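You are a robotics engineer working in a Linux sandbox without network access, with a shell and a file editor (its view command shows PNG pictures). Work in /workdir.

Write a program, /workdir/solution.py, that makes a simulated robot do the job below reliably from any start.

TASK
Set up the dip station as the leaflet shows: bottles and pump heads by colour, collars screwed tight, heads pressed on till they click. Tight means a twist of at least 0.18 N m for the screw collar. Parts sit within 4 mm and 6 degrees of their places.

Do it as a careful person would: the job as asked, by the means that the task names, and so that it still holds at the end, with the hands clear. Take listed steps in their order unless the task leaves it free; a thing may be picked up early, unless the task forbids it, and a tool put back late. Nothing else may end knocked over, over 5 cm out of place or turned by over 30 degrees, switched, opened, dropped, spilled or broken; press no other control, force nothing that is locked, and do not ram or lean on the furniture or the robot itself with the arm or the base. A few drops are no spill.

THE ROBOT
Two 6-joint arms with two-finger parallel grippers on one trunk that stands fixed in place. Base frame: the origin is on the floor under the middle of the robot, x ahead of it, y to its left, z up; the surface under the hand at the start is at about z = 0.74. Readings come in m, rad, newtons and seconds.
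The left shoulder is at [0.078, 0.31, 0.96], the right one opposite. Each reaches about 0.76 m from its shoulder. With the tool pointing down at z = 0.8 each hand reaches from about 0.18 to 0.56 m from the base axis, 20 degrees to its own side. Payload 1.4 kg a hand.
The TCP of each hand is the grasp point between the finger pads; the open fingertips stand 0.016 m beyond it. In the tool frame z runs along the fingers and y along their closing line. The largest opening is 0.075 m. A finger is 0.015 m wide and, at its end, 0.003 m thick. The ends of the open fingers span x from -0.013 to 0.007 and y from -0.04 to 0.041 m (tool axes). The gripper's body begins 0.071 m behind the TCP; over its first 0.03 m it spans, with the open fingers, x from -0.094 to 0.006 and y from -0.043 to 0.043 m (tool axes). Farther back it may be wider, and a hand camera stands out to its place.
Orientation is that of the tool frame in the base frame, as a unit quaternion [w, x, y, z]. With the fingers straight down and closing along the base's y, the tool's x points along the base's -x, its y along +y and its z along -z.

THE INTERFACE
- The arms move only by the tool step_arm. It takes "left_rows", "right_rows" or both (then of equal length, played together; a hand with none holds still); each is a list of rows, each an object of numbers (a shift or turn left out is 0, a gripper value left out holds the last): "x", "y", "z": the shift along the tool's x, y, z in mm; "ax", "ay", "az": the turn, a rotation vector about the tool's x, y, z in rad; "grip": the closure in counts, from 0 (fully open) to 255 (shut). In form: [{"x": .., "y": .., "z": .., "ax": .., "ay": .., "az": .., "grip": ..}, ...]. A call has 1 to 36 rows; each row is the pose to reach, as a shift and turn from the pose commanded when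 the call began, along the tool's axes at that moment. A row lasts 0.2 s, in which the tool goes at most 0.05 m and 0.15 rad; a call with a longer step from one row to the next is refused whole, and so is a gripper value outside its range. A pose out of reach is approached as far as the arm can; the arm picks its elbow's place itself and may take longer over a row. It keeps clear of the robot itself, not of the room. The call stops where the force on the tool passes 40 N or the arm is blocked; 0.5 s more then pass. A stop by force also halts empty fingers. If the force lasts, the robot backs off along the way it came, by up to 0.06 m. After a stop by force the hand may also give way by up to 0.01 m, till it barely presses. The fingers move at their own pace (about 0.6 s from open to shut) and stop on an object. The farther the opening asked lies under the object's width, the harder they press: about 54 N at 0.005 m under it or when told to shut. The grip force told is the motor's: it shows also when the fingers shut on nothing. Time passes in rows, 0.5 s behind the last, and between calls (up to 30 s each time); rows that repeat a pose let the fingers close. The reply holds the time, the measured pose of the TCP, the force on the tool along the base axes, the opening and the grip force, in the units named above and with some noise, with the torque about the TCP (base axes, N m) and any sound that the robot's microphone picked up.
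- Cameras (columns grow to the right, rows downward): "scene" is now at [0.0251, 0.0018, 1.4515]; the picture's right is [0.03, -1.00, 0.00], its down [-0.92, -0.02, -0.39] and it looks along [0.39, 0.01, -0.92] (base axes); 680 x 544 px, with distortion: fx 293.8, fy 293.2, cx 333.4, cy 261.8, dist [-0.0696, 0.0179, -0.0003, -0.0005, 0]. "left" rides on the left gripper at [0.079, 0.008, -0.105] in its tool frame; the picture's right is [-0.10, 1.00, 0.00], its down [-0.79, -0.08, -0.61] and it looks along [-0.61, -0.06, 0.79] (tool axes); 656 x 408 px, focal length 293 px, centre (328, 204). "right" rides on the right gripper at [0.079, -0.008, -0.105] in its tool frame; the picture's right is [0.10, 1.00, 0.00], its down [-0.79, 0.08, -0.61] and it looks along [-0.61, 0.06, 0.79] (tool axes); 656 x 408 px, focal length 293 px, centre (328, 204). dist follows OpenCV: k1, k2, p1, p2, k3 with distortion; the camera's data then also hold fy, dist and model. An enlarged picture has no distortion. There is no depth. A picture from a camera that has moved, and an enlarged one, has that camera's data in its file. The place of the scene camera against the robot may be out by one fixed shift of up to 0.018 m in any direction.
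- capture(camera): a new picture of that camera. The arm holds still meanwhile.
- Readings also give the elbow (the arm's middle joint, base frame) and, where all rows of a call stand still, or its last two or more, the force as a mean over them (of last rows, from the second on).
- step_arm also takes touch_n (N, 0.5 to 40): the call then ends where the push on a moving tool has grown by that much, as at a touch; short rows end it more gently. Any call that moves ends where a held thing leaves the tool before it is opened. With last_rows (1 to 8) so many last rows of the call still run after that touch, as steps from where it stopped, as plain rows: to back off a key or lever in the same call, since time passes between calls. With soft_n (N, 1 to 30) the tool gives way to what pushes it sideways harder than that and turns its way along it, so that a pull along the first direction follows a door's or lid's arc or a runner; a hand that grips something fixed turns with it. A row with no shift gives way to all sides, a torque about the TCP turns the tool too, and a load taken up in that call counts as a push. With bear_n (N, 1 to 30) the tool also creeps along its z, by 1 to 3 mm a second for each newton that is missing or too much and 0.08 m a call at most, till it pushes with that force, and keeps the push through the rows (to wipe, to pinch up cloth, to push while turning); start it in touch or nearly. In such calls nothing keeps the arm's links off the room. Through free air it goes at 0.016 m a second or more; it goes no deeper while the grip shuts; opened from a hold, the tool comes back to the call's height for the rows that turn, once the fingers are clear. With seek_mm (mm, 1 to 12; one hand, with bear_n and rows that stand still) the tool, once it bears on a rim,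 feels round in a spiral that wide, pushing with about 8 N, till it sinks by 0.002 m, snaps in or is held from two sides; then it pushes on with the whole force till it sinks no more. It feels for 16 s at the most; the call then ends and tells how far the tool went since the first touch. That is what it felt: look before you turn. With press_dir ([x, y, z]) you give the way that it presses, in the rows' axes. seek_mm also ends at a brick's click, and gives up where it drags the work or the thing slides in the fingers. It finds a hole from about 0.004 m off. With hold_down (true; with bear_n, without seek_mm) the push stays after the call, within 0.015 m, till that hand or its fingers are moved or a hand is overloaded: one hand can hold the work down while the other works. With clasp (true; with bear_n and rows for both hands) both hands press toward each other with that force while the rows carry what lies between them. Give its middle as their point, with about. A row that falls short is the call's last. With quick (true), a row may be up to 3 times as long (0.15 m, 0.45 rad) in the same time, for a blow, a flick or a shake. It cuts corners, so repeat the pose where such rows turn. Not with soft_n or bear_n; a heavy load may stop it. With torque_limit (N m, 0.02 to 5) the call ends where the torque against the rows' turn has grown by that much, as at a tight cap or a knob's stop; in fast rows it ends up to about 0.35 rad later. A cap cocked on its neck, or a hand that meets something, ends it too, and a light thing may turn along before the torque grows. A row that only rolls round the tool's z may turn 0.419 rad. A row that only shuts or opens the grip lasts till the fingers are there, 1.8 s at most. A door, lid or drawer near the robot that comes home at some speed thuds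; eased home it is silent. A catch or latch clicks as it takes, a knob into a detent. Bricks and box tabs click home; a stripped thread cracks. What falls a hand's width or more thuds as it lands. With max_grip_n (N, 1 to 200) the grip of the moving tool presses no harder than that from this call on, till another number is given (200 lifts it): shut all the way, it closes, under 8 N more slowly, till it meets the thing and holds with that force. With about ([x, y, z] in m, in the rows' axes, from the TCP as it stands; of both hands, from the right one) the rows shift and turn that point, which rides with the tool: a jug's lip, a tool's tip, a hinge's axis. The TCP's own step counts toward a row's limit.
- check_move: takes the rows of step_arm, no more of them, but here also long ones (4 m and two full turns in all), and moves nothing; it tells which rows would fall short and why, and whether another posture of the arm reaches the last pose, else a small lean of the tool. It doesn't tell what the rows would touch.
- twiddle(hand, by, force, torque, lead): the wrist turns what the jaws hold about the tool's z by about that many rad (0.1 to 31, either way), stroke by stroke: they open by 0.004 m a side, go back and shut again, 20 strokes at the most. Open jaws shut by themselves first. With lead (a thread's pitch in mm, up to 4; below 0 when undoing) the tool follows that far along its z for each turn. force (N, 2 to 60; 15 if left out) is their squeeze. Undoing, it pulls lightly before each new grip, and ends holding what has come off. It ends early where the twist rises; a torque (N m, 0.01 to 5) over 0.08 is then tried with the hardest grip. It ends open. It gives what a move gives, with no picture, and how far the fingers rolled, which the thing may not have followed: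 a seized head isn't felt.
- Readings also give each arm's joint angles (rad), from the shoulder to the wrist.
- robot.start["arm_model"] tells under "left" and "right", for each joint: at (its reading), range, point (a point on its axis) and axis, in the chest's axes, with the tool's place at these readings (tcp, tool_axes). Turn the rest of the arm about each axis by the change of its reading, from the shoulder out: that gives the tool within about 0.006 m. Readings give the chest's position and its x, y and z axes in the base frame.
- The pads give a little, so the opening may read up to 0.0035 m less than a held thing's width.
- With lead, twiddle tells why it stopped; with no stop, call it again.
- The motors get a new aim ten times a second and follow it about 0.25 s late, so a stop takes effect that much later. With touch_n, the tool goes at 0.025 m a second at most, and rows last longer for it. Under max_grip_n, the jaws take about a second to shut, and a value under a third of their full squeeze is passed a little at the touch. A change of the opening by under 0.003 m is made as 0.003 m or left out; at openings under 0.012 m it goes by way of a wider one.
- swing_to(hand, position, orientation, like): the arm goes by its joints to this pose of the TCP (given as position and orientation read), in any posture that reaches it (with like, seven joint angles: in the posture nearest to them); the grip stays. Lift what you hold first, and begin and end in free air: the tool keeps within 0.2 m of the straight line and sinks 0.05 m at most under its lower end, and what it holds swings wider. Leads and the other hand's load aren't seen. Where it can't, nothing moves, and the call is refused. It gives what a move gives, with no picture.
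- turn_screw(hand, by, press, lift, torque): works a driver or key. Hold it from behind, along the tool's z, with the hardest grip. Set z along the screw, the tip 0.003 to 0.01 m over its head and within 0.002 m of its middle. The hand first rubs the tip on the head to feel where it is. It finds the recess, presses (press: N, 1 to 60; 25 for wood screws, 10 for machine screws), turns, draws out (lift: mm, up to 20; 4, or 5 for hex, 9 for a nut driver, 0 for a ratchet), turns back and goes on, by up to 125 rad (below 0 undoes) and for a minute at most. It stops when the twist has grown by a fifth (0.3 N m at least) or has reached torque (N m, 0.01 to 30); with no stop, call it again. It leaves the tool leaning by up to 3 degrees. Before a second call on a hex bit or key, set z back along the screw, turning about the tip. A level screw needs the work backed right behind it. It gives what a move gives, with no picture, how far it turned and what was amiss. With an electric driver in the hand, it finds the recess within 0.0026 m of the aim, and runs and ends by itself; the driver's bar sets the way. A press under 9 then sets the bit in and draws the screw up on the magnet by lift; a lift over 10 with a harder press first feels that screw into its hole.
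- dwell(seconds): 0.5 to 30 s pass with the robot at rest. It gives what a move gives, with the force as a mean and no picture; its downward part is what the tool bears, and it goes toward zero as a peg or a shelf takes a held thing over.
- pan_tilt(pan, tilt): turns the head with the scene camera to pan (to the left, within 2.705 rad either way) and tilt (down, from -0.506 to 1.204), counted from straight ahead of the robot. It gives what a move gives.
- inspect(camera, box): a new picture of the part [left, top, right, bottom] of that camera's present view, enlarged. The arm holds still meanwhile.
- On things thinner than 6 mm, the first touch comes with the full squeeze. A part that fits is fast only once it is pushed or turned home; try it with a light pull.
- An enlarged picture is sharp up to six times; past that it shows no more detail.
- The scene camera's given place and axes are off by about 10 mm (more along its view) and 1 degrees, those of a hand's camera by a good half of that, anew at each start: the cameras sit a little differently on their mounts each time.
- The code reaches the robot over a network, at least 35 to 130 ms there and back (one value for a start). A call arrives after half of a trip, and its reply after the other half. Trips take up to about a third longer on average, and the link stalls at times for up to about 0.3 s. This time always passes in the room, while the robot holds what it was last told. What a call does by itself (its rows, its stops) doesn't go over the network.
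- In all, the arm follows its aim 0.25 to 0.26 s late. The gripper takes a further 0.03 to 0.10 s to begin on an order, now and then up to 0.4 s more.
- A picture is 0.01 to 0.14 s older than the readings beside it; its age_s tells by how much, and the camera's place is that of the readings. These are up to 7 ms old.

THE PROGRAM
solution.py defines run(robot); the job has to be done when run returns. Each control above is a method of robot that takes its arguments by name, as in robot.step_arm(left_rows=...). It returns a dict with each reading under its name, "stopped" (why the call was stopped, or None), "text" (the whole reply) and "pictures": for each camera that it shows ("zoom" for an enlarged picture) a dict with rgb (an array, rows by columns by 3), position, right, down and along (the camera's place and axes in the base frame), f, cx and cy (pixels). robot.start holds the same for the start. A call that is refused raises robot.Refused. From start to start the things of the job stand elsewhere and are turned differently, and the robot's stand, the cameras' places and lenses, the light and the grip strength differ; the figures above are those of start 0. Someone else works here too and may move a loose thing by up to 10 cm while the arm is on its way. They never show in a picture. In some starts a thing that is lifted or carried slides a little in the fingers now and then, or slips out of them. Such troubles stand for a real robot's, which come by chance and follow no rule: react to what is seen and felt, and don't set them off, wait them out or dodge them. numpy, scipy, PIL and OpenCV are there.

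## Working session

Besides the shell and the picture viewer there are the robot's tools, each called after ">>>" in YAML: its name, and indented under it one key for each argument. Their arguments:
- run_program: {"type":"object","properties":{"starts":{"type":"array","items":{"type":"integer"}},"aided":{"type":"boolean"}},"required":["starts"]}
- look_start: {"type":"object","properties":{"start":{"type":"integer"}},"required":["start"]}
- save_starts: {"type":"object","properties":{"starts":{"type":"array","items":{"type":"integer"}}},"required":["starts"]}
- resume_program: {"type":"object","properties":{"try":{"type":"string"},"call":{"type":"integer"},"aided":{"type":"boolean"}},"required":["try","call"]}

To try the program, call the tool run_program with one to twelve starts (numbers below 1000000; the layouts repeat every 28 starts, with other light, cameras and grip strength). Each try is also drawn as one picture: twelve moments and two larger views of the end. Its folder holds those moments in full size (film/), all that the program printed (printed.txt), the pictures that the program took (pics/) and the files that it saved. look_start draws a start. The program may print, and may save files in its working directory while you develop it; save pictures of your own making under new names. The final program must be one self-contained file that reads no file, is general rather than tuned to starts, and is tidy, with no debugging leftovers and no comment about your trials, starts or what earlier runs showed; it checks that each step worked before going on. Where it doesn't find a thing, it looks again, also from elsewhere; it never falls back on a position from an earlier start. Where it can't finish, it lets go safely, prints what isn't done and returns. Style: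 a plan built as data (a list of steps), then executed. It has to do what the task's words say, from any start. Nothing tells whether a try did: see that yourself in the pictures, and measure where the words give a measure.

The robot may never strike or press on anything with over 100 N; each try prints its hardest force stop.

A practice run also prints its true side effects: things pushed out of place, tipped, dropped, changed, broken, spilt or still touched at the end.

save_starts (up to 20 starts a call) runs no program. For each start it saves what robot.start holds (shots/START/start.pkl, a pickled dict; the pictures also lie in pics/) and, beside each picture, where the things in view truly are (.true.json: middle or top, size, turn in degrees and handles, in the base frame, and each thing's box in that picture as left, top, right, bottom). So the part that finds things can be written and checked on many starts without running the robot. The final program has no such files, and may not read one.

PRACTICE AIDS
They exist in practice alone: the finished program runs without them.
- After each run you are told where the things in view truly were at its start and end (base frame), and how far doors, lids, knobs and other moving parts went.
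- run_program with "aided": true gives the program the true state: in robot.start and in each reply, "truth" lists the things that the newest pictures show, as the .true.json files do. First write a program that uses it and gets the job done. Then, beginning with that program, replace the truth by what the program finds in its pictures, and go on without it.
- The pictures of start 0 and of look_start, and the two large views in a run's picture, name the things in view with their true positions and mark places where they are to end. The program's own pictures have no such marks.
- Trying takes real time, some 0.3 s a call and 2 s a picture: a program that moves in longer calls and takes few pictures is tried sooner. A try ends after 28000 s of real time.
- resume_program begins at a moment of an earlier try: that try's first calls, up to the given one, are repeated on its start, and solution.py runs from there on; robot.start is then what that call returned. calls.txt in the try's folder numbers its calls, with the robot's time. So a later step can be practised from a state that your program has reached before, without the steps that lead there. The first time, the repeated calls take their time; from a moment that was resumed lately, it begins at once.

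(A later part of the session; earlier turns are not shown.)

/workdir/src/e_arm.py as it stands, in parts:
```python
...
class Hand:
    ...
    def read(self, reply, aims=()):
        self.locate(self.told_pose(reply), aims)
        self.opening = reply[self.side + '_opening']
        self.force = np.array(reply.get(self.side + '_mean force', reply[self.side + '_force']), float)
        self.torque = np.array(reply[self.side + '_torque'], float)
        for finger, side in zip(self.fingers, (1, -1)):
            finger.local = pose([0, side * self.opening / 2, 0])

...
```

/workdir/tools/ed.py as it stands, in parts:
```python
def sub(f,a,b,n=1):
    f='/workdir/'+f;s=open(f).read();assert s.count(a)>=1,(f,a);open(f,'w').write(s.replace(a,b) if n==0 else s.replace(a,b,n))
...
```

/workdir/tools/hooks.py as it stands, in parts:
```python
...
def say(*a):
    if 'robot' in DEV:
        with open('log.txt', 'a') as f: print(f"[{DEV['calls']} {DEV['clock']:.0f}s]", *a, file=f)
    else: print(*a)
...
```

```bash
cd /workdir; cat src/f_scene.py src/g_plan.py
```

```text
# ---------------------------------------------------------------- the scene

TABLE = 0.74
SHAPE_ERROR = spread(0.15, 0.1)

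Sighting = namedtuple('Sighting', 'change certainty share count weakest match ground shown missing')


class Thing(Frame):
    def __init__(self, kind, solids, colour=None):
        super().__init__(f'{colour} {kind}' if colour else kind, solids)
        self.kind, self.colour, self.found, self.seated = KINDS[kind], colour, False, False
        self.skin = skin(solids, 9 * MM)

    @property
    def loose(self):
        """Whether it lies on the table, free to be moved."""
        return len(self.kind.headings) > 0 and not self.seated and not self.parent and \
            apply(self.world, self.skin)[:, 2].min() < TABLE + 3 * MM

    def doubt(self, shift, rise, tilt, spin):
        """A spread in mm and degrees; a round thing's spin can't be seen, and is left alone."""
        return spread((shift, shift, rise), (tilt, tilt, spin if self.kind.period > 30 else 0))

    def on_table(self, shift, spin):
        return self.doubt(shift, 0.1, 0.03, spin)

    def in_grip(self, shift, swing):
        """A spread in tool axes: between the pads a thing may slide, swing about their line and, if round, spin."""
        lever = self.local[:3, :3] @ UP * -self.kind.height
        spin = self.local[:3, 2] * (self.kind.period == 360) * 3 * swing * DEG
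        root = np.c_[spread((shift, .3, shift), (.4, swing, .4)), np.r_[0, 0, 0, spin]]
        root[:3] += np.cross(root[3:].T, lever).T
        return root

    def rests(self):
        """The ways it may stand on the table, as finely turned as its length asks."""
        period = self.kind.period
        if not len(self.kind.headings):
            return [upright((0, 0, 0), yaw * DEG) for yaw in range(-20, 21, 5)]
        step = max(10 * MM / norm(self.skin[:, :2]).max() / DEG, 5)
        return [upright((0, 0, 0), yaw * DEG) for yaw in np.linspace(0, period, int(period / step) + 1, endpoint=False)]


class Scene:
    """What is known of the things and the arms, and how pictures add to it."""

    def __init__(self, robot):
        self.belief, self.hands = Belief(), []
        self.hands += [Hand(robot, side, self.belief, self.hands) for side in ('left', 'right')]
        self.table = Frame('table', [box((200, 720), (-500, 500), (-20, 0), 'table', mute=True),
                                     box((-500, 1500), (-1000, 1000), (-200, -.1), 'any', mute=True)], pose(UP * TABLE))
        self.station, self.rack = Thing('station', station_solids(['any'] * 3)), Thing('rack', RACK)
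        self.pan = Thing('pan', PAN)
        self.bottles = {colour: Thing('bottle', bottle_solids(colour), colour) for colour in COLOURS}
        self.heads = {colour: Thing('head', head_solids(colour), colour) for colour in COLOURS}
        self.pumps, self.collars = [Thing('pump', PUMP) for _ in range(3)], [Thing('collar', COLLAR) for _ in range(3)]
        self.things = [self.station, self.rack, *self.bottles.values(), self.pan, *self.collars, *self.heads.values(),
                       *self.pumps]
        self.label_votes = np.zeros((3, 3))

    def known(self, *but):
        return [thing for thing in self.things if thing.found and thing not in but]

    def place(self, thing, place, doubt):
        """Sets what is believed of a thing's place anew."""
        thing.parent, thing.local, thing.found = None, place, True
        self.belief.loosen(thing, doubt, keep=0)

    def pick_up(self, hand, thing):
        """Takes a thing as held: the pads have centred it, and squared it to their faces."""
        thing.hand_to(hand.frame)
        hand.held, thing.seated = thing, False
        middle = thing.local @ pose(UP * thing.kind.height)
        for axis in (2, 0, 1) if len(thing.kind.headings) <= 4 else (2,):
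            if abs(middle[1, axis]) < 0.5:
                middle = nudged(middle, np.r_[0, 0, 0, np.cross(middle[:3, axis], middle[:3, axis] * [1, 0, 1])])
        thing.local = shifted(middle, [0, -middle[1, 3], 0]) @ pose(-UP * thing.kind.height)
        self.belief.loosen(thing, thing.in_grip(2, 1), keep=0)
        self.belief.loosen(hand.frame, 2 * hand.SLACK)

    def calibrate_camera(self, hand):
        """Finds how the camera sits on the gripper, and its tint, from the fingers at three openings."""
        pictures = []
        for opening in (25 * MM, 50 * MM, FULL_OPENING):
            hand.still(3, opening)
            pictures.append(hand.picture())
        seen = pictures[-1]
        inner = cv2.erode(seen.covered(seen.gripper[1:]), np.ones((41, 41))) > 0
        hand.tint[:] = (np.median(shade(seen.rgb[inner]), 0) - UP * FINGER_BRIGHTNESS) * [1, 1, .5]
        fingers = [finger for picture in pictures for finger in picture.gripper[1:]]
        fit = Fit(pictures, [], fingers, [hand.camera], spread(7, .45))
        if fit.support()[0] < 0.4:
            fit.undo()
            raise Trouble(f"the {hand.side} camera doesn't show its fingers as expected")

    def sight(self, pictures, wanted, chief=None):
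        """What the pictures tell, by the wanted things' edges, of all that is believed. Changes nothing."""
        cameras = [picture.frame.parent for picture in pictures]
        hands = [hand for hand in self.hands if hand.frame in cameras or hand.held in wanted]
        rows = np.vstack([self.belief.rows(hand.dependence()) for hand in hands] + [
            self.belief.rows({thing: np.kron(np.eye(2), thing.parent.world[:3, :3] if thing.parent else np.eye(3))})
            for thing in wanted[::-1]])
        shared = rows @ self.belief.covariance
        root = np.linalg.cholesky(shared @ rows.T + np.kron(np.eye(len(rows) // 6), SHAPE_ERROR ** 2))
        frames = [self.table] + self.known() + [part for hand in self.hands if hand.frame not in cameras
                                                for part in (hand.frame, *hand.fingers)]
        fit = Fit(pictures, frames, wanted, [hand.frame for hand in hands] + wanted[::-1], root)
        colours = max(paint_match(picture, frames, wanted[0]) for picture in pictures)
        fit.undo()
        gain = np.linalg.solve(root, shared).T
        missing = [thing for thing in wanted if fit.support(thing)[0] < 0.35 and list(fit.owner).count(thing) > 15]
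        return Sighting(gain @ fit.state, gain @ (np.eye(len(root)) - fit.covariance) @ gain.T, *fit.support(chief),
                        fit.weakest(), *colours, missing)

    def accept(self, sighting):
        self.belief.covariance -= sighting.certainty
        for thing in self.known():
            thing.local = nudged(thing.local, sighting.change[self.belief.blocks[thing]])
        for hand in self.hands:
            hand.correct(sighting.change)

    def look(self, hand, focus=None, zoom=None):
        """Takes a picture, enlarged round a point if one is given, and sharpens by it all but the focus."""
        pictures = [hand.picture(zoom)]
        landmarks = [thing for thing in self.known(focus) if any(p.shows(apply(thing.world, thing.skin)) for p in pictures)]
        if landmarks:
            sighting = self.sight(pictures, landmarks)
            if sighting.share > 0.45 and sighting.count > 50:
                self.accept(sighting)
                for thing in sighting.missing:
                    if thing.loose and zoom is None:
                        self.find_again(pictures[0], thing)
        return pictures

    def confirm(self, pictures, thing, wider, *beside):
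        """True if a thing shows about where it is believed to be, or within a wider spread; its place is then sharpened.
        What is held is also looked for lower down, as it may have slid."""
        believed, covariance = thing.local, self.belief.covariance.copy()
        trials = [(0.12, believed, covariance, self.sight(pictures, [thing, *beside], thing))]
        self.belief.covariance = covariance.copy()
        self.belief.loosen(thing, wider)
        for slide in np.arange(0, min(thing.skin[:, 2].max() - thing.kind.height, 0.04) if thing.parent else 0.001, 0.008):
            if slide and max(trial[3].share * trial[3].match for trial in trials) > 0.5:
                break
            thing.local = believed @ pose(-UP * slide)
            trials.append((0, thing.local, self.belief.covariance, self.sight(pictures, [thing, *beside], thing)))
        _, thing.local, self.belief.covariance, sighting = max(trials, key=lambda t: t[0] + t[3].share + t[3].weakest + t[3].match)
        good = sighting.share > 0.45 and sighting.count >= 12 and sighting.match > 0.6
        if good:
            self.accept(sighting)
        else:
            thing.local, self.belief.covariance = believed, covariance
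        return good

    def find_again(self, picture, thing):
        """Searches round the place of a thing that doesn't show there. It keeps that place if it isn't found."""
        before = thing.world
        if self.find(picture, thing, before[:2, 3], (0.12, 0.12)):
            return True
        self.place(thing, before, thing.on_table(1.5, 1.5))
        return False

    def find(self, picture, thing, centre=(0.48, 0), span=(0.25, 0.54)):
        """Searches a picture for a thing on the table."""
        thing.found, trials = False, []
        for place in scan(picture, thing.solids, thing.rests(), self.known(), np.r_[centre, TABLE], span):
            self.place(thing, place, thing.on_table(9, 8))
            sighting = self.sight([picture], [thing])
            there = nudged(place, sighting.change[self.belief.blocks[thing]])
            if sighting.share > 0.55 and sighting.weakest > 0.35 and sighting.count >= 15 and sighting.match > 0.7 and \
                    sighting.ground > 0.5 and sighting.shown > (0.8 if thing is self.pan else 0.55) and gaps(self.known(thing), apply(there, thing.skin)).min() > -3 * MM:
                trials.append((sighting.share * sighting.match * np.sqrt(sighting.shown), place, sighting))
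        thing.found = bool(trials)
        if trials:
            _, thing.local, sighting = max(trials, key=lambda trial: trial[0])
            self.accept(sighting)
        return thing.found

    def read_labels(self, picture):
        """Adds up how well each pocket's label suits each colour."""
        if not self.station.found:
            return
        eye, frames = picture.frame.position, [self.station] + self.known(self.station) + picture.gripper
        for votes, y in zip(self.label_votes, POCKET_Y):
            points = apply(self.station.world, np.array([(-30.7, y + dy, z) for dy in range(-22, 23, 4) for z in (28, 40)]) * MM)
            pixels, depth = picture.project(points)
            shows = (cast(frames, eye, unit(points - eye))[0] > norm(points - eye) - 2 * MM) & picture.inside(pixels) & (depth > 0)
            shades = shade(sample(picture.rgb, pixels)) - picture.tint
            votes += [likeness(shades, PAINTS.index(colour)) @ shows for colour in COLOURS]

    def labels(self):
        """The colours of the pockets from left to right, or None while they aren't clear."""
        order = max(permutations(range(3)), key=lambda order: self.label_votes[range(3), order].sum())
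        votes = self.label_votes[range(3), order]
        return [COLOURS[k] for k in order] if np.all(votes > 5 + 0.6 * self.label_votes.sum(1)) else None


# ---------------------------------------------------------------- planning

LEANS = np.arange(0, 81, 10) * DEG
BACK_OFF = 45 * MM
BODY = np.array([(x, y, z, 17) for x in (-8, -36, -66, -80) for y in (-28, 0, 28) for z in (-75, -95)] +
                [(-44, 0, -118, 42), (-44, 0, -150, 42), (20, 0, -118, 18), (45, 0, -120, 15), (68, 0, -120, 15)]) * MM
FINGER_SKIN = skin(finger_solids(1, True)[:2], 8 * MM)

# Tool places for the left hand, mirrored for the right one: x, y, z over the table, heading and lean in degrees.
PARK = (0.46, 0.37, 0.27, -55, 45)

Place = namedtuple('Place', 'pose lift')
Hop = namedtuple('Hop', 'hand grasp place')


def view_pose(hand, view):
    x, y, z, heading, lean = view
    return pose((x, y * hand.sign, TABLE + z), tool_axes(heading * hand.sign * DEG, lean * DEG))


def grasp_of(kind, heading, lean):
    """The tool's pose in the axes of the thing that it holds."""
    return pose(UP * kind.height, tool_axes(heading, lean)) @ pose(-kind.point)


def backed_off(poses, distance=BACK_OFF):
    return poses @ pose(-UP * distance)


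def raised(poses, height):
    return pose(UP * height) @ poses


class Planner:
    """Chooses grasps and ways that are in reach and clear of what is known."""

    def __init__(self, scene):
        self.scene = scene
        x, y, z = scene.hands[0].linkage.base / MM
        self.trunk = Frame('trunk', [box((-200, x + 90), (-y - 130, y + 130), (0, z - 55), 'any'),
                                     box((-100, 40), (-50, 50), (0, 1600), 'any')])

    def balls(self, hand, poses, angles):
        """Centres and radii of balls that cover the gripper's body, its camera and the forearm."""
        joints = hand.linkage.reach(angles + hand.calibration[:6])[1] + hand.calibration[10:13]
        gripper = np.vstack([BODY, np.r_[apply(hand.camera.local, -UP * 9 * MM), 17 * MM]])
        forearm = [joints[:, 1] + share * (joints[:, 2] - joints[:, 1]) for share in (.5, .75, 1)] + [joints[:, 3]]
        centres = np.concatenate([gripper[:, :3] @ poses[:, :3, :3].transpose(0, 2, 1) + poses[:, None, :3, 3],
                                  np.stack(forearm, 1)], 1)
        return centres, np.r_[gripper[:, 3], [42 * MM] * 4]

    def clearance(self, hand, poses, opening, thing=None, carried=False, parked=False):
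        """For each pose the room to the joints' limits, and the gaps at the fingers and at all else that moves."""
        scene, angles = self.scene, hand.postures(poses)
        room, fingers, body = hand.linkage.room(angles), np.zeros(len(poses)), np.zeros(len(poses))
        reached = room > 0
        if not reached.any():
            return room, fingers, body
        poses, obstacles = poses[reached], [scene.table, self.trunk] + scene.known(thing, hand.held)
        points = np.vstack([(FINGER_SKIN + [0, opening / 2, 0]) * [1, side, 1] for side in (1, -1)] +
                           ([apply(thing.local, thing.skin)] if carried else []))
        points = points @ poses[:, :3, :3].transpose(0, 2, 1) + poses[:, None, :3, 3]
        fingers[reached] = gaps(obstacles, points.reshape(-1, 3)).reshape(len(poses), -1).min(1)
        centres, radii = self.balls(hand, poses, angles[reached])
        gap = gaps(obstacles, centres.reshape(-1, 3)).reshape(len(poses), -1) - radii
        other = next(h for h in scene.hands if h is not hand)
        other_pose = view_pose(other, PARK) if parked else other.pose
        other_centres, other_radii = self.balls(other, other_pose[None], other.postures([other_pose]))
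        apart = norm(centres[:, :, None] - other_centres) - radii[:, None] - other_radii
        body[reached] = np.minimum(gap.min(1), apart.min((1, 2)) - 15 * MM)
        return room, fingers, body

    def ease(self, hand, thing, place):
        """How easy each grasp (by lean and heading) is for the thing at a place; 0 where it can't be had."""
        kind = thing.kind
        poses = place.pose @ np.array([grasp_of(kind, h * DEG, lean) for lean in LEANS for h in kind.headings])
        ease = np.where(np.abs(poses[:, 2, 1]) < 0.3, 1., 0.)
        for stage, extra in ((poses, 10), (raised(poses, place.lift), 0), (backed_off(poses), 14), (backed_off(poses, 20 * MM), 14)):
            live = ease > 0
            if live.any():
                room, fingers, body = self.clearance(hand, stage[live], kind.width + extra * MM, thing, parked=True)
                ease[live] = np.min([ease[live], (room - 0.04) / 0.3, (body - 2 * MM) / (12 * MM), fingers / (1.2 * MM)], 0)
        angles = hand.postures(poses)
        comfort = 1 - 0.15 * np.abs(angles[:, 4]) - 0.05 * np.abs(angles[:, 5]) - 0.05 * np.abs(angles[:, 3] - 0.5)
        return (np.maximum(ease, 0) * comfort).reshape(len(LEANS), -1)

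    def hop(self, thing, goal, relays):
        """The first grasp and place on the easiest way to a goal, by way of relay places where one grasp won't do."""
        kind, hands = thing.kind, self.scene.hands
        places, eases = [], []
        for more in ([Place(thing.world, self.way_out(thing)), goal], *relays):
            places += more
            eases += [np.array([self.ease(hand, thing, place) for hand in hands]) for place in more]
            table = np.array(eases).reshape(len(places), len(hands), len(LEANS), 360 // kind.period, -1)
            best = table.max(3).reshape(len(places), -1)
            links = np.minimum(best[:, None], best)
            cost = 1 + 0.6 / np.maximum(links.max(2), 1e-9)
            to_goal = np.where(np.arange(len(places)) == 1, 0, np.inf)
            for _ in range(3):
                to_goal = np.minimum(to_goal, (cost + to_goal).min(1))
            first = 1 + np.argmin((cost[0] + to_goal)[1:])
            total = cost[0, first] + to_goal[first]
            if total < (3.4 if len(places) == 2 else 6.5):
                break
        if total > 1e3:
            raise Trouble(f'no grasp takes the {thing.name} to its place')
        side, lean, heading = np.unravel_index(links[0, first].argmax(), table[0, :, :, 0].shape)
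        here, there = (kind.headings[table[k, side, lean, :, heading].argmax() * table.shape[4] + heading] for k in (0, first))
        place = Place(places[first].pose @ upright((0, 0, 0), (there - here) * DEG), places[first].lift)
        return Hop(hands[side], grasp_of(kind, here * DEG, LEANS[lean]), place), first == 1

    def way_out(self, thing):
        """How far a thing has to be lifted from where it is."""
        return (FLANGE + 12) * MM if thing in self.scene.pumps and tilt_of(thing.world) < 0.5 else 30 * MM

    def route(self, hand, goal, step):
        """The shortest clear way of a few: straight, or over what lies between."""
        start, routes = hand.pose, [[goal]]
        for rise in np.arange(0, 0.22, 0.03):
            top = max(start[2, 3], goal[2, 3]) + rise
            for inward in (0, 0.06, 0.13):
                ends = [shifted(p, UP * (top - p[2, 3]) + inward * unit((hand.linkage.base - p[:3, 3]) * [1, 1, 0]))
                        for p in (start, goal)]
                lifted, over = (raised(p, min(top - p[2, 3], 0.06)) for p in (start, goal))
                routes += [[ends[0], goal], [ends[1], goal], [*ends, goal], [lifted, *ends, over, goal]]
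        routes.sort(key=lambda route: norm(np.diff([p[:3, 3] for p in [start] + route], axis=0)).sum())
        best = -np.inf, None
        for route in routes:
            for long_way in (False, True):
                legs = list(zip([start] + route, route))
                path = np.concatenate([between(a, b, 12 * MM, long_way and norm(difference(a, b)[3:]) > 1) for a, b in legs])
                angles = hand.postures(path)
                if hand.linkage.room(angles)[len(path) // 8:].min() <= 0.02 or \
                        np.abs(np.diff([hand.angles, *angles], axis=0)).max() > 0.5:
                    continue
                _, fingers, body = self.clearance(hand, path, hand.opening, hand.held, hand.held is not None)
                gap = np.minimum(fingers, body)
                from_ends = [gap[k] - 4 * MM + 0.2 * norm(path[:, :3, 3] - path[k, :3, 3]) for k in (0, -1)]
                spare = np.min(gap - np.minimum(16 * MM, np.min(from_ends, 0)))
                if spare > best[0]:
                    best = spare, np.concatenate([between(a, b, step, long_way and norm(difference(a, b)[3:]) > 1)
                                                  for a, b in legs]), gap.min()
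                if spare >= 0:
                    return best[1]
                break
        if best[1] is None or best[0] < -10 * MM:
            raise Trouble(f'no clear way for the {hand.side} hand')
        return best[1]
```

```bash
cd /workdir; cat tools/hooks.py tools/build.py tools/offline.py tools/ed.py; cat /tmp/exp.py; ls runs; ls runs/013_start0 | head -40
```

```text
# ================================================================ development hooks
import pickle, time, sys, traceback, os
np.set_printoptions(precision=1, suppress=True, linewidth=200)
U = np.r_[[MM] * 3, [DEG] * 3]
DEV = dict(calls=0, clock=0, truth=[], log=[], job=None, quiet=False)
_G = globals()
class _P(pickle.Pickler):
    def persistent_id(s, o):
        if o is DEV.get('robot'): return 'robot'
        if isinstance(o, type) and _G.get(o.__name__) is o and o.__module__ == Job.__module__: return o.__name__
class _U(pickle.Unpickler):
    def persistent_load(s, n): return DEV.get('robot') if n == 'robot' else _G[n]
def say(*a):
    if 'robot' in DEV:
        with open('log.txt', 'a') as f: print(f"[{DEV['calls']} {DEV['clock']:.0f}s]", *a, file=f)
    else: print(*a)
def checkpoint(job, step):
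    with open(f"ck_{DEV['calls']:04d}.pkl", 'wb') as f: _P(f).dump((job, step))
_call = Hand.call
def _logged(self, name, aims=(), **a):
    DEV['calls'] += 1
    r = _call(self, name, aims, **a)
    DEV['clock'] = r.get('clock', DEV['clock']); DEV['reply'] = r
    if r.get('truth'): DEV['truth'] = r['truth']
    extra = [l for l in r['text'].split('\n') if not l.startswith(('left', 'right', 'chest', 'clock', 'head', 'truth')) and name != 'capture']
    extra = [e[:200] for e in extra if e != r['stopped'] and 'stopped' not in e and 'times; it has' not in e]
    if r.get('stopped') or extra: say('   robot:', self.side, (r['stopped'] or '').replace('the force on the tool changed by as much as was asked', 'TOUCH').split('; the commanded pose now')[0][:230], extra or '')
    DEV['log'].append(dict(call=DEV['calls'], name=name, side=self.side, args={k: v for k, v in a.items() if 'rows' not in k}, pose=self.pose, angles=self.angles, aim=self.aim,
                           force=self.force, torque=self.torque, opening=self.opening, clock=DEV['clock']))
    return r
Hand.call = _logged
def draw(pic, frames, wanted=None, s=2, g=.8):
    im = cv2.resize((255 * (pic.raw / 255.) ** g).astype(np.uint8), None, fx=s, fy=s, interpolation=cv2.INTER_CUBIC)
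    e = outline(pic, frames, wanted or frames, spacing=5)
    if e:
        o, w = edge_candidates(pic, e, 3); ok = np.max((w > .15) * (np.abs(o) < 1.3), 1)
        for p, k in zip(e['pixels'], ok):
            cv2.circle(im, tuple(((p + .5) * s * 16 - 8).astype(int)), 16, (0, 255, 255) if k else (255, 0, 255), -1, cv2.LINE_AA, 4)
    return np.ascontiguousarray(im[::-1, ::-1, ::-1])
def snap(pic, tag=''):
    sc = DEV['job'].scene
    cv2.imwrite(f"ov_{DEV['calls']:04d}_{pic.frame.parent.name[0]}{tag}.jpg", draw(pic, [sc.table] + sc.known(), sc.known()))
def rel(thing):
    sc = DEV['job'].scene
    return difference(inverse(sc.station.world) @ thing.world, np.eye(4)) / U
def truth_of(thing):
    key = thing.name.split()[-1]; sc = DEV['job'].scene; best = None
    mid = apply(inverse(sc.station.world) @ thing.world, (thing.skin.min(0) + thing.skin.max(0)) / 2) + [.608, 0, .74]
    for t in DEV['truth']:
        if t['name'].split()[-1] == key and (thing.colour or '') in t['name']:
            d = mid - t['centre']
            if best is None or norm(d) < norm(best[0]): best = d, t
    if not best: return ''
    return f"err {best[0] / MM} yaw {wrap(rel(thing)[5] - best[1]['yaw'] - 90, thing.kind.period):.1f} tilt {best[1].get('tilt')}"
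_find = Scene.find
def _find2(self, picture, thing, *a, **k):
    t = time.process_time(); r = _find(self, picture, thing, *a, **k)
    if r: say('  found', thing.name, '%.2f %d w%.2f m%.2f g%.2f s%.2f' % DEV['accepted'][2:8], rel(thing), truth_of(thing), f'{time.process_time() - t:.1f}s')
    return r
Scene.find = _find2
_fit = Scene.sight
def _fit2(self, *a):
    f = _fit(self, *a); DEV['fit'] = f; DEV.setdefault('fits', []).append(f); return f
Scene.sight = _fit2
_look = Scene.look
def _look2(self, hand, focus=None, zoom=None):
    before = hand.pose; DEV['fits'] = []; t = time.process_time()
    r = _look(self, hand, focus, zoom)
    for f in DEV['fits'][:1]: say('  look', hand.side, 'zoom' if zoom is not None else '', '%.2f %d' % f[2:4], difference(hand.pose, before) / U, [m.name for m in f.missing] or '', f'{time.process_time() - t:.1f}s')
    if not focus: snap(r[0])
    return r
Scene.look = _look2
_accept = Scene.accept
def _accept2(self, s): DEV['accepted'] = s; _accept(self, s)
Scene.accept = _accept2
_confirm = Scene.confirm
def _confirm2(self, pictures, thing, *a, **k):
    before = thing.world; DEV['fits'] = []; r = _confirm(self, pictures, thing, *a, **k); A, B, *C = DEV['fits']; B = ([c for c in C if c is DEV['accepted']] + [B])[0]
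    say('  confirm', thing.name, r, '%.2f %d w%.2f m%.2f' % A[2:6], 'WIDE %.2f %d w%.2f m%.2f' % B[2:6] if DEV['accepted'] is B else '', 'moved', difference(thing.world, before) / U, truth_of(thing))
    for p in pictures: snap(p)
    return r
Scene.confirm = _confirm2
def run(robot):
    DEV['robot'] = robot; DEV['truth'] = robot.start.get('truth', [])
    if RESUME:
        job, first = _U(open(RESUME, 'rb')).load(); DEV['calls'] = int(RESUME[-8:-4])
        for h in job.hands: h.read(robot.start)
    else: job, first = Job(robot), 0
    DEV['job'] = job
    try:
        if 'experiment' in _G and RESUME: experiment(job)
        else:
            for k, (name, action, arguments) in enumerate(job.plan()):
                if k < first: continue
                say('STEP', k, name); checkpoint(job, k)
                if k >= LAST: break
                action(*arguments)
            else: checkpoint(job, k + 1)
            if 'experiment' in _G: experiment(job)
    except Exception as e: say(traceback.format_exc()); print('EXC', repr(e)); checkpoint(job, -1)
    say('END')
    pickle.dump(DEV['log'], open('log.pkl', 'wb'))
import sys,glob,argparse
p=argparse.ArgumentParser();p.add_argument('--final',action='store_true');p.add_argument('--resume');p.add_argument('--last',type=int,default=999);p.add_argument('--exp');p.add_argument('--out',default='/workdir/solution.py')
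a=p.parse_args()
s=''.join(open(f).read() for f in sorted(glob.glob('/workdir/src/*.py')))
if not a.final:
    s+=open('/workdir/tools/hooks.py').read()+f'\nRESUME={("/workdir/"+a.resume) if a.resume else None!r}\nLAST={a.last}\n'
    if a.exp:s+=open(a.exp).read()
compile(s,'solution.py','exec');open(a.out,'w').write(s);print(len(s.split('\n')),'lines')
import subprocess,sys
subprocess.run(['python','/workdir/tools/build.py','--out','/tmp/sol_off.py'],stdout=subprocess.DEVNULL)
exec(compile(open('/tmp/sol_off.py').read(),'/tmp/sol_off.py','exec'))
import json,glob
def load(path):
    job,step=_U(open(path,'rb')).load();DEV['job']=job;return job
def pics_of(run):
    """call number -> (side, data)"""
    log=pickle.load(open(run+'/log.pkl','rb'));log=[l for l in log if l['name'] in('capture','inspect')]
    files=[f for f in sorted(glob.glob(run+'/pics/*.json'),key=lambda f:int(f.split('/')[-1].split('_')[0])) if '/000_' not in f and 'true' not in f]
    files=files[-len(log):]
    return {l['call']:(l,f) for l,f in zip(log,files)}
def picture_of(job,entry):
    l,f=entry;d=json.load(open(f));d['rgb']=cv2.imread(f[:-4]+'png')[...,::-1]
    hand=job.hands[l['side']=='right']
    hand.locate(camera_pose(d)@inverse(hand.told_mount));hand.opening=l['opening']
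    for finger,side in zip(hand.fingers,(1,-1)):finger.local=pose([0,side*hand.opening/2,0])
    return hand,Picture(d,hand.camera,[hand.frame]+[Frame('finger',f.solids,f.local,hand.frame) for f in hand.fingers],hand.tint)
def sub(f,a,b,n=1):
    f='/workdir/'+f;s=open(f).read();assert s.count(a)>=1,(f,a);open(f,'w').write(s.replace(a,b) if n==0 else s.replace(a,b,n))
def cut(f,a,b,new):
    """replace from a up to (not including) b"""
    f='/workdir/'+f;s=open(f).read();i=s.index(a);j=s.index(b,i+1) if b else len(s);open(f,'w').write(s[:i]+new+s[j:])
def experiment(job):
    sc=job.scene;pump=sc.pumps[2];bottle=sc.bottles[job.order[2]];c=sc.collars[1]
    seat=pose(UP*97*MM)
    hand,goal=job.fetch(c,Place(pump.world@seat,65*MM))
    seat=inverse(pump.world)@goal
    job.line_up(hand,lambda:raised(pump.world@seat,61*MM),pump,bottle)
    checkpoint(job,0)
    job.lower(hand,raised(pump.world@seat,25*MM),4)
    job.line_up(hand,lambda:raised(pump.world@seat,25*MM),pump,bottle)
    checkpoint(job,0)
    job.lower(hand,raised(pump.world@seat,-3*MM),4,.002)
    job.watch(hand,c,pump,bottle);say('REL',difference(c.world,bottle.world)/U)
    checkpoint(job,0)
001_start0
003_start11
004_start0
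004_start8
005_start0
006_start0
006_start8
007_start0
007_start3
007_start8
008_start0
009_start0
010_start0
011_start0
012_start0
013_start0
calls.txt
ck_0000.pkl
ck_0032.pkl
ck_0063.pkl
ck_0097.pkl
ck_0127.pkl
ck_0140.pkl
film
film.png
log.pkl
log.txt
ov_0014_r.jpg
ov_0016_l.jpg
ov_0018_l.jpg
ov_0020_l.jpg
ov_0022_l.jpg
ov_0024_l.jpg
ov_0026_r.jpg
ov_0028_r.jpg
ov_0030_r.jpg
ov_0032_r.jpg
ov_0034_r.jpg
ov_0039_r.jpg
ov_0044_r.jpg
ov_0047_l.jpg
ov_0047_r.jpg
ov_0052_l.jpg
ov_0052_r.jpg
ov_0057_l.jpg
ov_0057_r.jpg
ov_0063_l.jpg
ov_0063_r.jpg
ov_0065_r.jpg
ov_0067_l.jpg
ov_0070_l.jpg
ov_0076_l.jpg
ov_0079_l.jpg
ov_0079_r.jpg
ov_0084_l.jpg
ov_0084_r.jpg
```

```bash
cd /workdir; grep -v "look\|found" runs/013_start0/log.txt | cut -c1-200 | tail -70
```

```text
[44 67s]   confirm pan True 0.91 155 w0.93 m1.00  moved [ 0.1  0.7  0.3 -0.  -0.1 -0.4] err [2.9 1.4 2. ] yaw -0.6 tilt 1
[47 71s]   confirm pan True 0.80 359 w0.83 m1.00  moved [-0.3 -0.1  0.   0.   0.   0.2] err [ 0.2 -1.  -0.6] yaw -0.4 tilt 0
[47 71s]   line up [ 0.  -4.9  3.3 -0.4  0.1 -0.4]
[52 75s]   confirm pan True 0.75 335 w0.62 m1.00  moved [-0.4 -0.9 -0.4 -0.2  0.5  0.1] err [ 0.8 -1.8 -0.5] yaw -0.5 tilt 1
[52 75s]   line up [-2.6  1.4 -1.6 -0.1  0.7  0.5]
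[57 79s]   confirm pan True 0.81 348 w0.69 m1.00  moved [ 0.1  0.4  0.1  0.  -0.3 -0. ] err [ 0.3 -1.2 -0.6] yaw -0.2 tilt 0
[57 79s]   line up [ 0.2 -1.  -1.6 -0.3 -0.3 -0.3]
[58 82s]    robot: right stopped in row 5 (right hand): TOUCH 
[58 82s]   lowered [-0.4 -1.2  5.5 -0.4 -0.1  0.1] [ 2.9  1.7 -1.3]
[63 86s]   confirm pan True 0.82 261 w0.56 m1.00 WIDE 0.88 275 w0.75 m1.00 moved [ 1.7  2.6 -2.2  0.3  0.7 -0.3] err [0.5 0.6 0.2] yaw -0.3 tilt 0
[63 86s] SEATED pan [-1.   0.8  0.1 -0.2  1.1 -0.3]
[63 86s] STEP 2 bottle
[63 86s] HOP yellow bottle left lean 60 True [617.2  -2.7 745.8]
[67 96s]   confirm yellow bottle True 0.96 216 w0.93 m0.90  moved [-0. -0. -0.  0. -0. -0.] err [-0.6  0.9  0.5] yaw 0.4 tilt 0
[70 100s]   confirm yellow bottle True 0.90 248 w0.87 m0.92  moved [-0. -0. -0. -0.  0. -0.] err [-0.6  0.9  0.4] yaw 0.4 tilt 0
[73 103s]   gripped 45.900000000000006 [ 0.2  0.3  0.3  0.4 -0.   0.1] [ 0.7 -0.2 -0.2]
[76 105s]   confirm yellow bottle True 0.78 211 w0.76 m0.89  moved [ 3.8 -0.9  0.6 -0.4 -0.9  0.1] err [1.4 0.5 0.8] yaw 0.6 tilt 2
[79 110s]   confirm yellow bottle True 0.58 379 w0.63 m0.88  moved [-3.   0.8  0.   0.3  0.8 -0.1] err [0.9 0.  1. ] yaw 0.4 tilt 2
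[79 110s]   line up [-3.8  2.3  0.7  1.2  1.6 -0.6]
[84 113s]   confirm yellow bottle True 0.57 388 w0.62 m0.87  moved [-0.6  0.4  0.2  0.1  0.  -0. ] err [0.6 0.7 0.8] yaw 0.2 tilt 1
[84 113s]   line up [ 1.2  0.7 -0.5 -0.  -0.5  0.3]
[89 117s]   confirm yellow bottle True 0.55 374 w0.58 m0.87  moved [-0.6  0.4  0.2  0.   0.1 -0. ] err [0.5 0.6 1.4] yaw -0.1 tilt 1
[89 117s]   line up [-2.2 -0.2  0.1  0.2  0.7 -0.1]
[92 125s]    robot: left stopped in row 18 (left hand): TOUCH 
[92 125s]   lowered [1.4 0.1 3.6 0.2 0.1 0.1] [-2.8  1.1  1.8]
[97 130s]   confirm yellow bottle True 0.80 417 w0.65 m0.86  moved [-0.6 -0.4 -0.  -0.  -0.   0.3] err [-0.6  0.6  0.6] yaw 0.5 tilt 0
[97 130s] SEATED yellow bottle [ 0.4 -0.2  0.5  0.2  0.   0.6]
[97 130s] STEP 3 bottle
[97 130s] HOP red bottle left lean 50 True [617.4  82.3 745.7]
[99 135s]   confirm red bottle True 0.96 202 w0.96 m0.91  moved [-0.  -0.1  0.   0.  -0.  -0. ] err [0.5 0.8 0.4] yaw -0.5 tilt 0
[102 138s]   confirm red bottle True 0.91 250 w0.80 m0.91  moved [-0. -0.  0. -0. -0.  0.] err [0.5 0.7 0.5] yaw -0.5 tilt 0
[106 142s]   gripped 45.900000000000006 [ 0.7  0.9  1.   0.1 -0.3  0.1] [-0.4 -0.1  0. ]
[109 144s]   confirm red bottle True 0.80 224 w0.81 m0.90  moved [ 3.2 -0.5  0.3 -0.2 -0.6  0.1] err [3.1 0.1 2.8] yaw 0.6 tilt 2
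[112 148s]   confirm red bottle True 0.63 384 w0.70 m0.89  moved [-2.   0.3  0.4  0.2  0.2 -0.1] err [ 0.3 -0.1  1. ] yaw 0.5 tilt 2
[112 148s]   line up [-8.8  1.  -1.2  1.1  1.1 -0.5]
[117 152s]   confirm red bottle True 0.61 365 w0.67 m0.88  moved [-0.8  0.1  0.1  0.  -0.1  0.1] err [ 0.9 -0.8  1.7] yaw 0.2 tilt 0
[117 152s]   line up [ 2.4  0.9 -0.6 -0.3 -0.4  0.2]
[121 154s]   confirm red bottle True 0.62 368 w0.70 m0.89  moved [-0.8  0.2  0.1  0.  -0.1  0.1] err [ 0.2 -0.7  1.5] yaw 0.0 tilt 1
[121 154s]   line up [-0.8  0.4 -0.9  0.1  0.1  0. ]
[122 160s]    robot: left stopped in row 18 (left hand): TOUCH 
[122 160s]   lowered [ 1.5 -0.6  3.6  0.2  0.  -0.1] [-0.5  0.2  1.9]
[127 164s]   confirm red bottle True 0.77 323 w0.67 m0.88  moved [-0.6  0.3  0.2  0.  -0.1  0.3] err [-0.6  0.5  0.7] yaw 0.3 tilt 0
[127 164s] SEATED red bottle [ 0.5 -0.3  0.7  0.2 -0.1  0.3]
[127 164s] STEP 4 bottle
[127 164s] HOP green bottle left lean 70 True [618.2 -87.9 745.6]
[129 170s]   confirm green bottle True 0.97 217 w0.96 m0.92  moved [-0.  -0.1 -0.   0.   0.  -0. ] err [0.6 2.4 0.3] yaw 0.5 tilt 0
[132 173s]   confirm green bottle True 0.93 255 w0.91 m0.87  moved [-0.  0.  0. -0.  0. -0.] err [0.6 2.4 0.3] yaw 0.5 tilt 0
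[136 178s]   gripped 45.900000000000006 [-0.8  1.1 -0.3  0.1 -0.2  0.1] [ 1.4  0.3 -0.1]
[139 179s]   confirm green bottle True 0.79 213 w0.76 m0.88  moved [ 3.6  3.   1.5  0.8 -1.1  0. ] err [3.  3.1 4.7] yaw 0.5 tilt 1
[140 182s]    robot: left stopped in row 6 (left hand): the held thing left the tool; the commanded pose is now the measured one 
[140 182s] Traceback (most recent call last):
  File "solution.py", line 1499, in run
    action(*arguments)
    ~~~~~~^^^^^^^^^^^^
  File "solution.py", line 1386, in put_bottle
    self.insert(self.scene.bottles[self.order[pocket]], self.scene.station,
    ~~~~~~~~~~~^^^^^^^^^^^^^^^^^^^^^^^^^^^^^^^^^^^^^^^^^^^^^^^^^^^^^^^^^^^^
                pose(np.array([0, POCKET_Y[pocket], PLATE_TOP]) * MM), (POCKET_TOP - PLATE_TOP) * MM)
                ^^^^^^^^^^^^^^^^^^^^^^^^^^^^^^^^^^^^^^^^^^^^^^^^^^^^^^^^^^^^^^^^^^^^^^^^^^^^^^^^^^^^^
  File "solution.py", line 1371, in insert
    hand, goal = self.fetch(thing, Place(base.world @ seat, depth + 10 * MM))
                 ~~~~~~~~~~^^^^^^^^^^^^^^^^^^^^^^^^^^^^^^^^^^^^^^^^^^^^^^^^^^
  File "solution.py", line 1353, in fetch
    self.travel(hand, raised(hop.place.pose, hop.place.lift) @ inverse(thing.local))
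    ~~~~~~~~~~~^^^^^^^^^^^^^^^^^^^^^^^^^^^^^^^^^^^^^^^^^^^^^^^^^^^^^^^^^^^^^^^^^^^^^
  File "solution.py", line 1252, in travel
    raise Trouble(f"the {hand.side} hand was stopped on its way: {reply['stopped']}")
<run_path>.Trouble: the left hand was stopped on its way: stopped in row 6 (left hand): the held thing left the tool; the commanded pose is now the measured one

[140 182s] END
```

View /workdir/runs/013_start0/film.png

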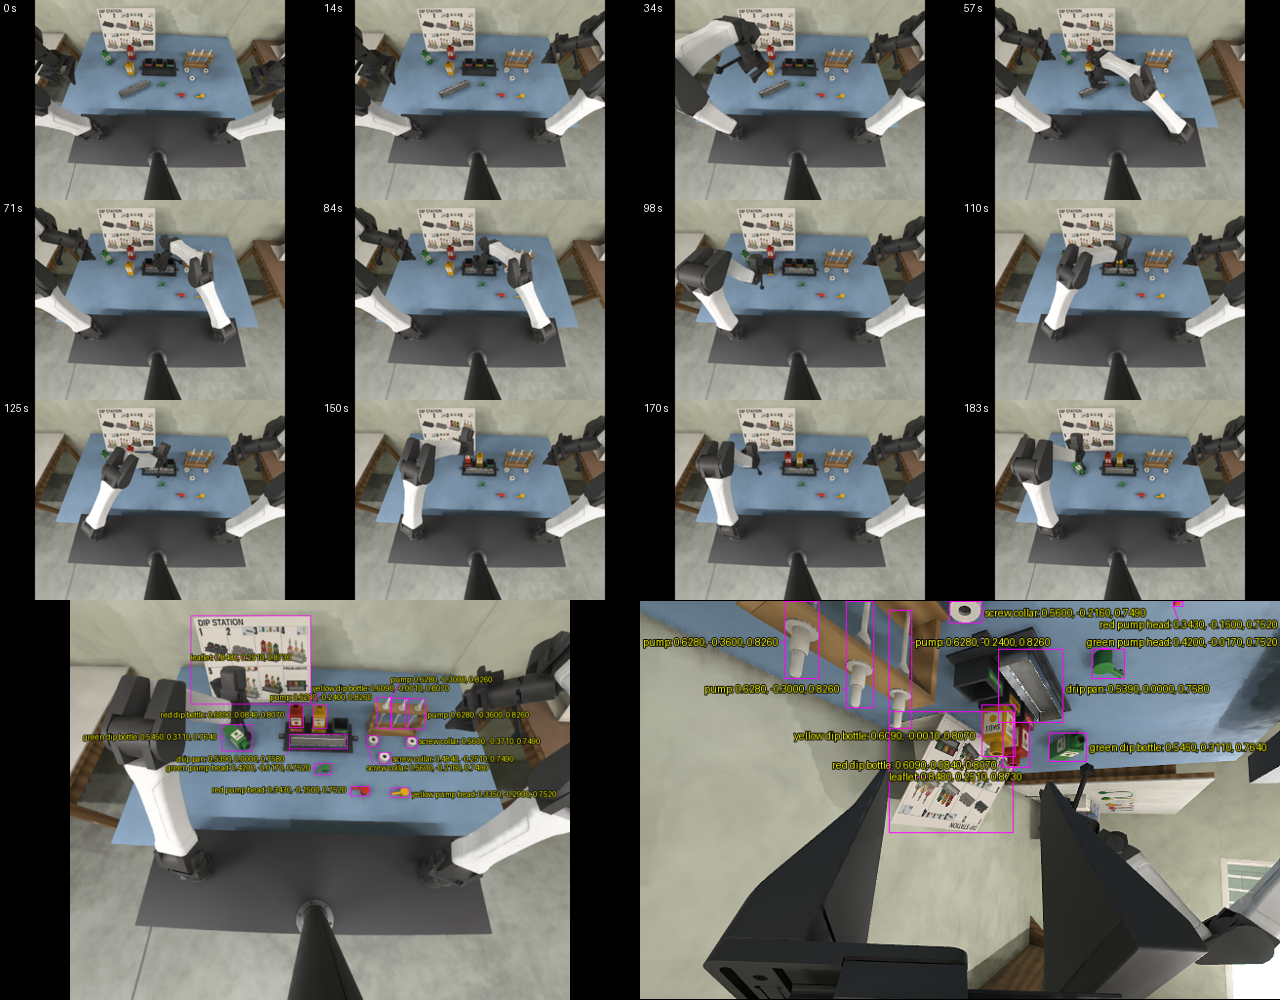

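```bash
cd /workdir; python tools/build.py --exp /tmp/exp.py; cp /tmp/exp.py tools/exp_collar1.py; cat runs/013_start0/printed.txt | tail -5; tail -5 runs/013_start0/calls.txt | cut -c1-200
```

```text
1521 lines
EXC Trouble('the left hand was stopped on its way: stopped in row 6 (left hand): the held thing left the tool; the commanded pose is now the measured one')
136 177.6 s step_arm
137 179.1 s step_arm
138 179.2 s capture
139 179.4 s capture
140 182.5 s step_arm
```

>>> run_program:
  starts: [3]
  aided: true

```text
start 3: the program ran to its end; ended at 56 s after 36 calls; force stops 0; side effects: none; picture: runs/014_start3/film.png
truly, at the start (base frame, m): drip pan middle [0.405, 0.263, 0.752], turned -78.0 degrees; red dip bottle middle [0.645, 0.315, 0.801], turned -88.0 degrees; pump middle [0.628, -0.24, 0.826], turned -90.0 degrees; yellow dip bottle middle [0.535, 0.241, 0.801], turned -68.0 degrees; pump middle [0.628, -0.3, 0.826], turned -90.0 degrees; green dip bottle middle [0.499, 0.411, 0.801], turned -95.0 degrees; pump middle [0.628, -0.36, 0.826], turned -90.0 degrees; screw collar middle [0.525, -0.2, 0.749], turned -119.0 degrees; red pump head middle [0.329, -0.181, 0.752], turned 167.0 degrees; screw collar middle [0.495, -0.274, 0.749], turned -79.0 degrees; yellow pump head middle [0.441, -0.348, 0.752], turned -146.0 degrees; screw collar middle [0.539, -0.37, 0.749], turned -53.0 degrees; green pump head middle [0.342, -0.038, 0.752], turned -168.0 degrees
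truly, at the end (base frame, m): drip pan middle [0.348, 0.218, 0.752], turned -81.0 degrees; red dip bottle middle [0.645, 0.315, 0.801], turned -88.0 degrees; pump middle [0.628, -0.24, 0.826], turned -90.0 degrees; yellow dip bottle middle [0.535, 0.241, 0.801], turned -68.0 degrees; pump middle [0.628, -0.3, 0.826], turned -90.0 degrees; green dip bottle middle [0.499, 0.411, 0.801], turned -95.0 degrees; pump middle [0.628, -0.36, 0.826], turned -90.0 degrees; screw collar middle [0.525, -0.2, 0.749], turned -119.0 degrees; red pump head middle [0.329, -0.181, 0.752], turned 167.0 degrees; screw collar middle [0.495, -0.274, 0.749], turned -79.0 degrees; yellow pump head middle [0.441, -0.348, 0.752], turned -146.0 degrees; screw collar middle [0.539, -0.37, 0.749], turned -53.0 degrees; green pump head middle [0.342, -0.038, 0.752], turned -168.0 degrees; leaflet middle [0.809, 0.17, 0.873], turned -82.0 degrees
EXC Trouble("the pan isn't where it was")
```

```bash
cd /workdir; python - <<'E'
exec(open('tools/ed.py').read())
sub('tools/hooks.py',"                action(*arguments)\n","""                for attempt in range(4):
                    try: action(*arguments); break
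                    except Trouble as e:
                        say('TROUBLE', e)
                        if 'where it was' not in str(e): raise
""")
E
python tools/build.py --exp /tmp/exp.py; tail -22 runs/014_start3/log.txt | head -12 | cut -c1-200
```

```text
1525 lines
[34 53s]   look right  0.80 1006 [-0.3 -1.6 -0.7  0.1  0.1 -0.1]  0.2s
[36 56s]   look left  0.79 331 [ 0.3  0.7 -1.2  0.2  0.1 -0. ]  0.2s
[36 56s]   confirm pan False 0.40 56 w0.08 m0.11  moved [0. 0. 0. 0. 0. 0.] err [54.2 44.1  0. ] yaw 2.8 tilt 0
[36 56s]   found pan 0.94 186 w0.95 m1.00 g0.91 s0.94 [-255.1  224.2    0.1    0.    -0.    10.3] err [2.9 5.2 0.1] yaw 1.3 tilt 0 0.4s
[36 56s] Traceback (most recent call last):
  File "solution.py", line 1499, in run
    action(*arguments)
    ~~~~~~^^^^^^^^^^^^
  File "solution.py", line 1383, in put_pan
    self.insert(self.scene.pan, self.scene.station, pose(np.array([RECESS_X, 0, PLATE_TOP]) * MM), (RECESS_TOP - PLATE_TOP) * MM)
    ~~~~~~~~~~~^^^^^^^^^^^^^^^^^^^^^^^^^^^^^^^^^^^^^^^^^^^^^^^^^^^^^^^^^^^^^^^^^^^^^^^^^^^^^^^^^^^^^^^^^^^^^^^^^^^^^^^^^^^^^^^^^^
  File "solution.py", line 1371, in insert
```

>>> run_program:
  starts: [3]
  aided: true

```text
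start 3: the program ran to its end; ended at 396 s after 287 calls; force stops 0; side effects: dip collar is still touched; picture: runs/015_start3/film.png
truly, at the start (base frame, m): drip pan middle [0.405, 0.263, 0.752], turned -78.0 degrees; red dip bottle middle [0.645, 0.315, 0.801], turned -88.0 degrees; pump middle [0.628, -0.24, 0.826], turned -90.0 degrees; yellow dip bottle middle [0.535, 0.241, 0.801], turned -68.0 degrees; pump middle [0.628, -0.3, 0.826], turned -90.0 degrees; green dip bottle middle [0.499, 0.411, 0.801], turned -95.0 degrees; pump middle [0.628, -0.36, 0.826], turned -90.0 degrees; screw collar middle [0.525, -0.2, 0.749], turned -119.0 degrees; red pump head middle [0.329, -0.181, 0.752], turned 167.0 degrees; screw collar middle [0.495, -0.274, 0.749], turned -79.0 degrees; yellow pump head middle [0.441, -0.348, 0.752], turned -146.0 degrees; screw collar middle [0.539, -0.37, 0.749], turned -53.0 degrees; green pump head middle [0.342, -0.038, 0.752], turned -168.0 degrees
truly, at the end (base frame, m): drip pan middle [0.539, 0.0, 0.758], turned -90.0 degrees; red dip bottle middle [0.609, 0.085, 0.807], turned -90.0 degrees; pump middle [0.609, 0.087, 0.834], turned -59.0 degrees; yellow dip bottle middle [0.609, -0.001, 0.807], turned -90.0 degrees; pump middle [0.61, -0.001, 0.834], turned -60.0 degrees; green dip bottle middle [0.609, -0.085, 0.807], turned -90.0 degrees; pump middle [0.609, -0.085, 0.835], turned -71.0 degrees; screw collar middle [0.525, -0.2, 0.749], turned -119.0 degrees; red pump head middle [0.329, -0.181, 0.752], turned 167.0 degrees; screw collar middle [0.612, -0.083, 0.878], turned -47.0 degrees; yellow pump head middle [0.441, -0.348, 0.752], turned -146.0 degrees; screw collar middle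 [0.539, -0.37, 0.749], turned -53.0 degrees; green pump head middle [0.342, -0.038, 0.752], turned -168.0 degrees; leaflet middle [0.809, 0.17, 0.873], turned -82.0 degrees
```

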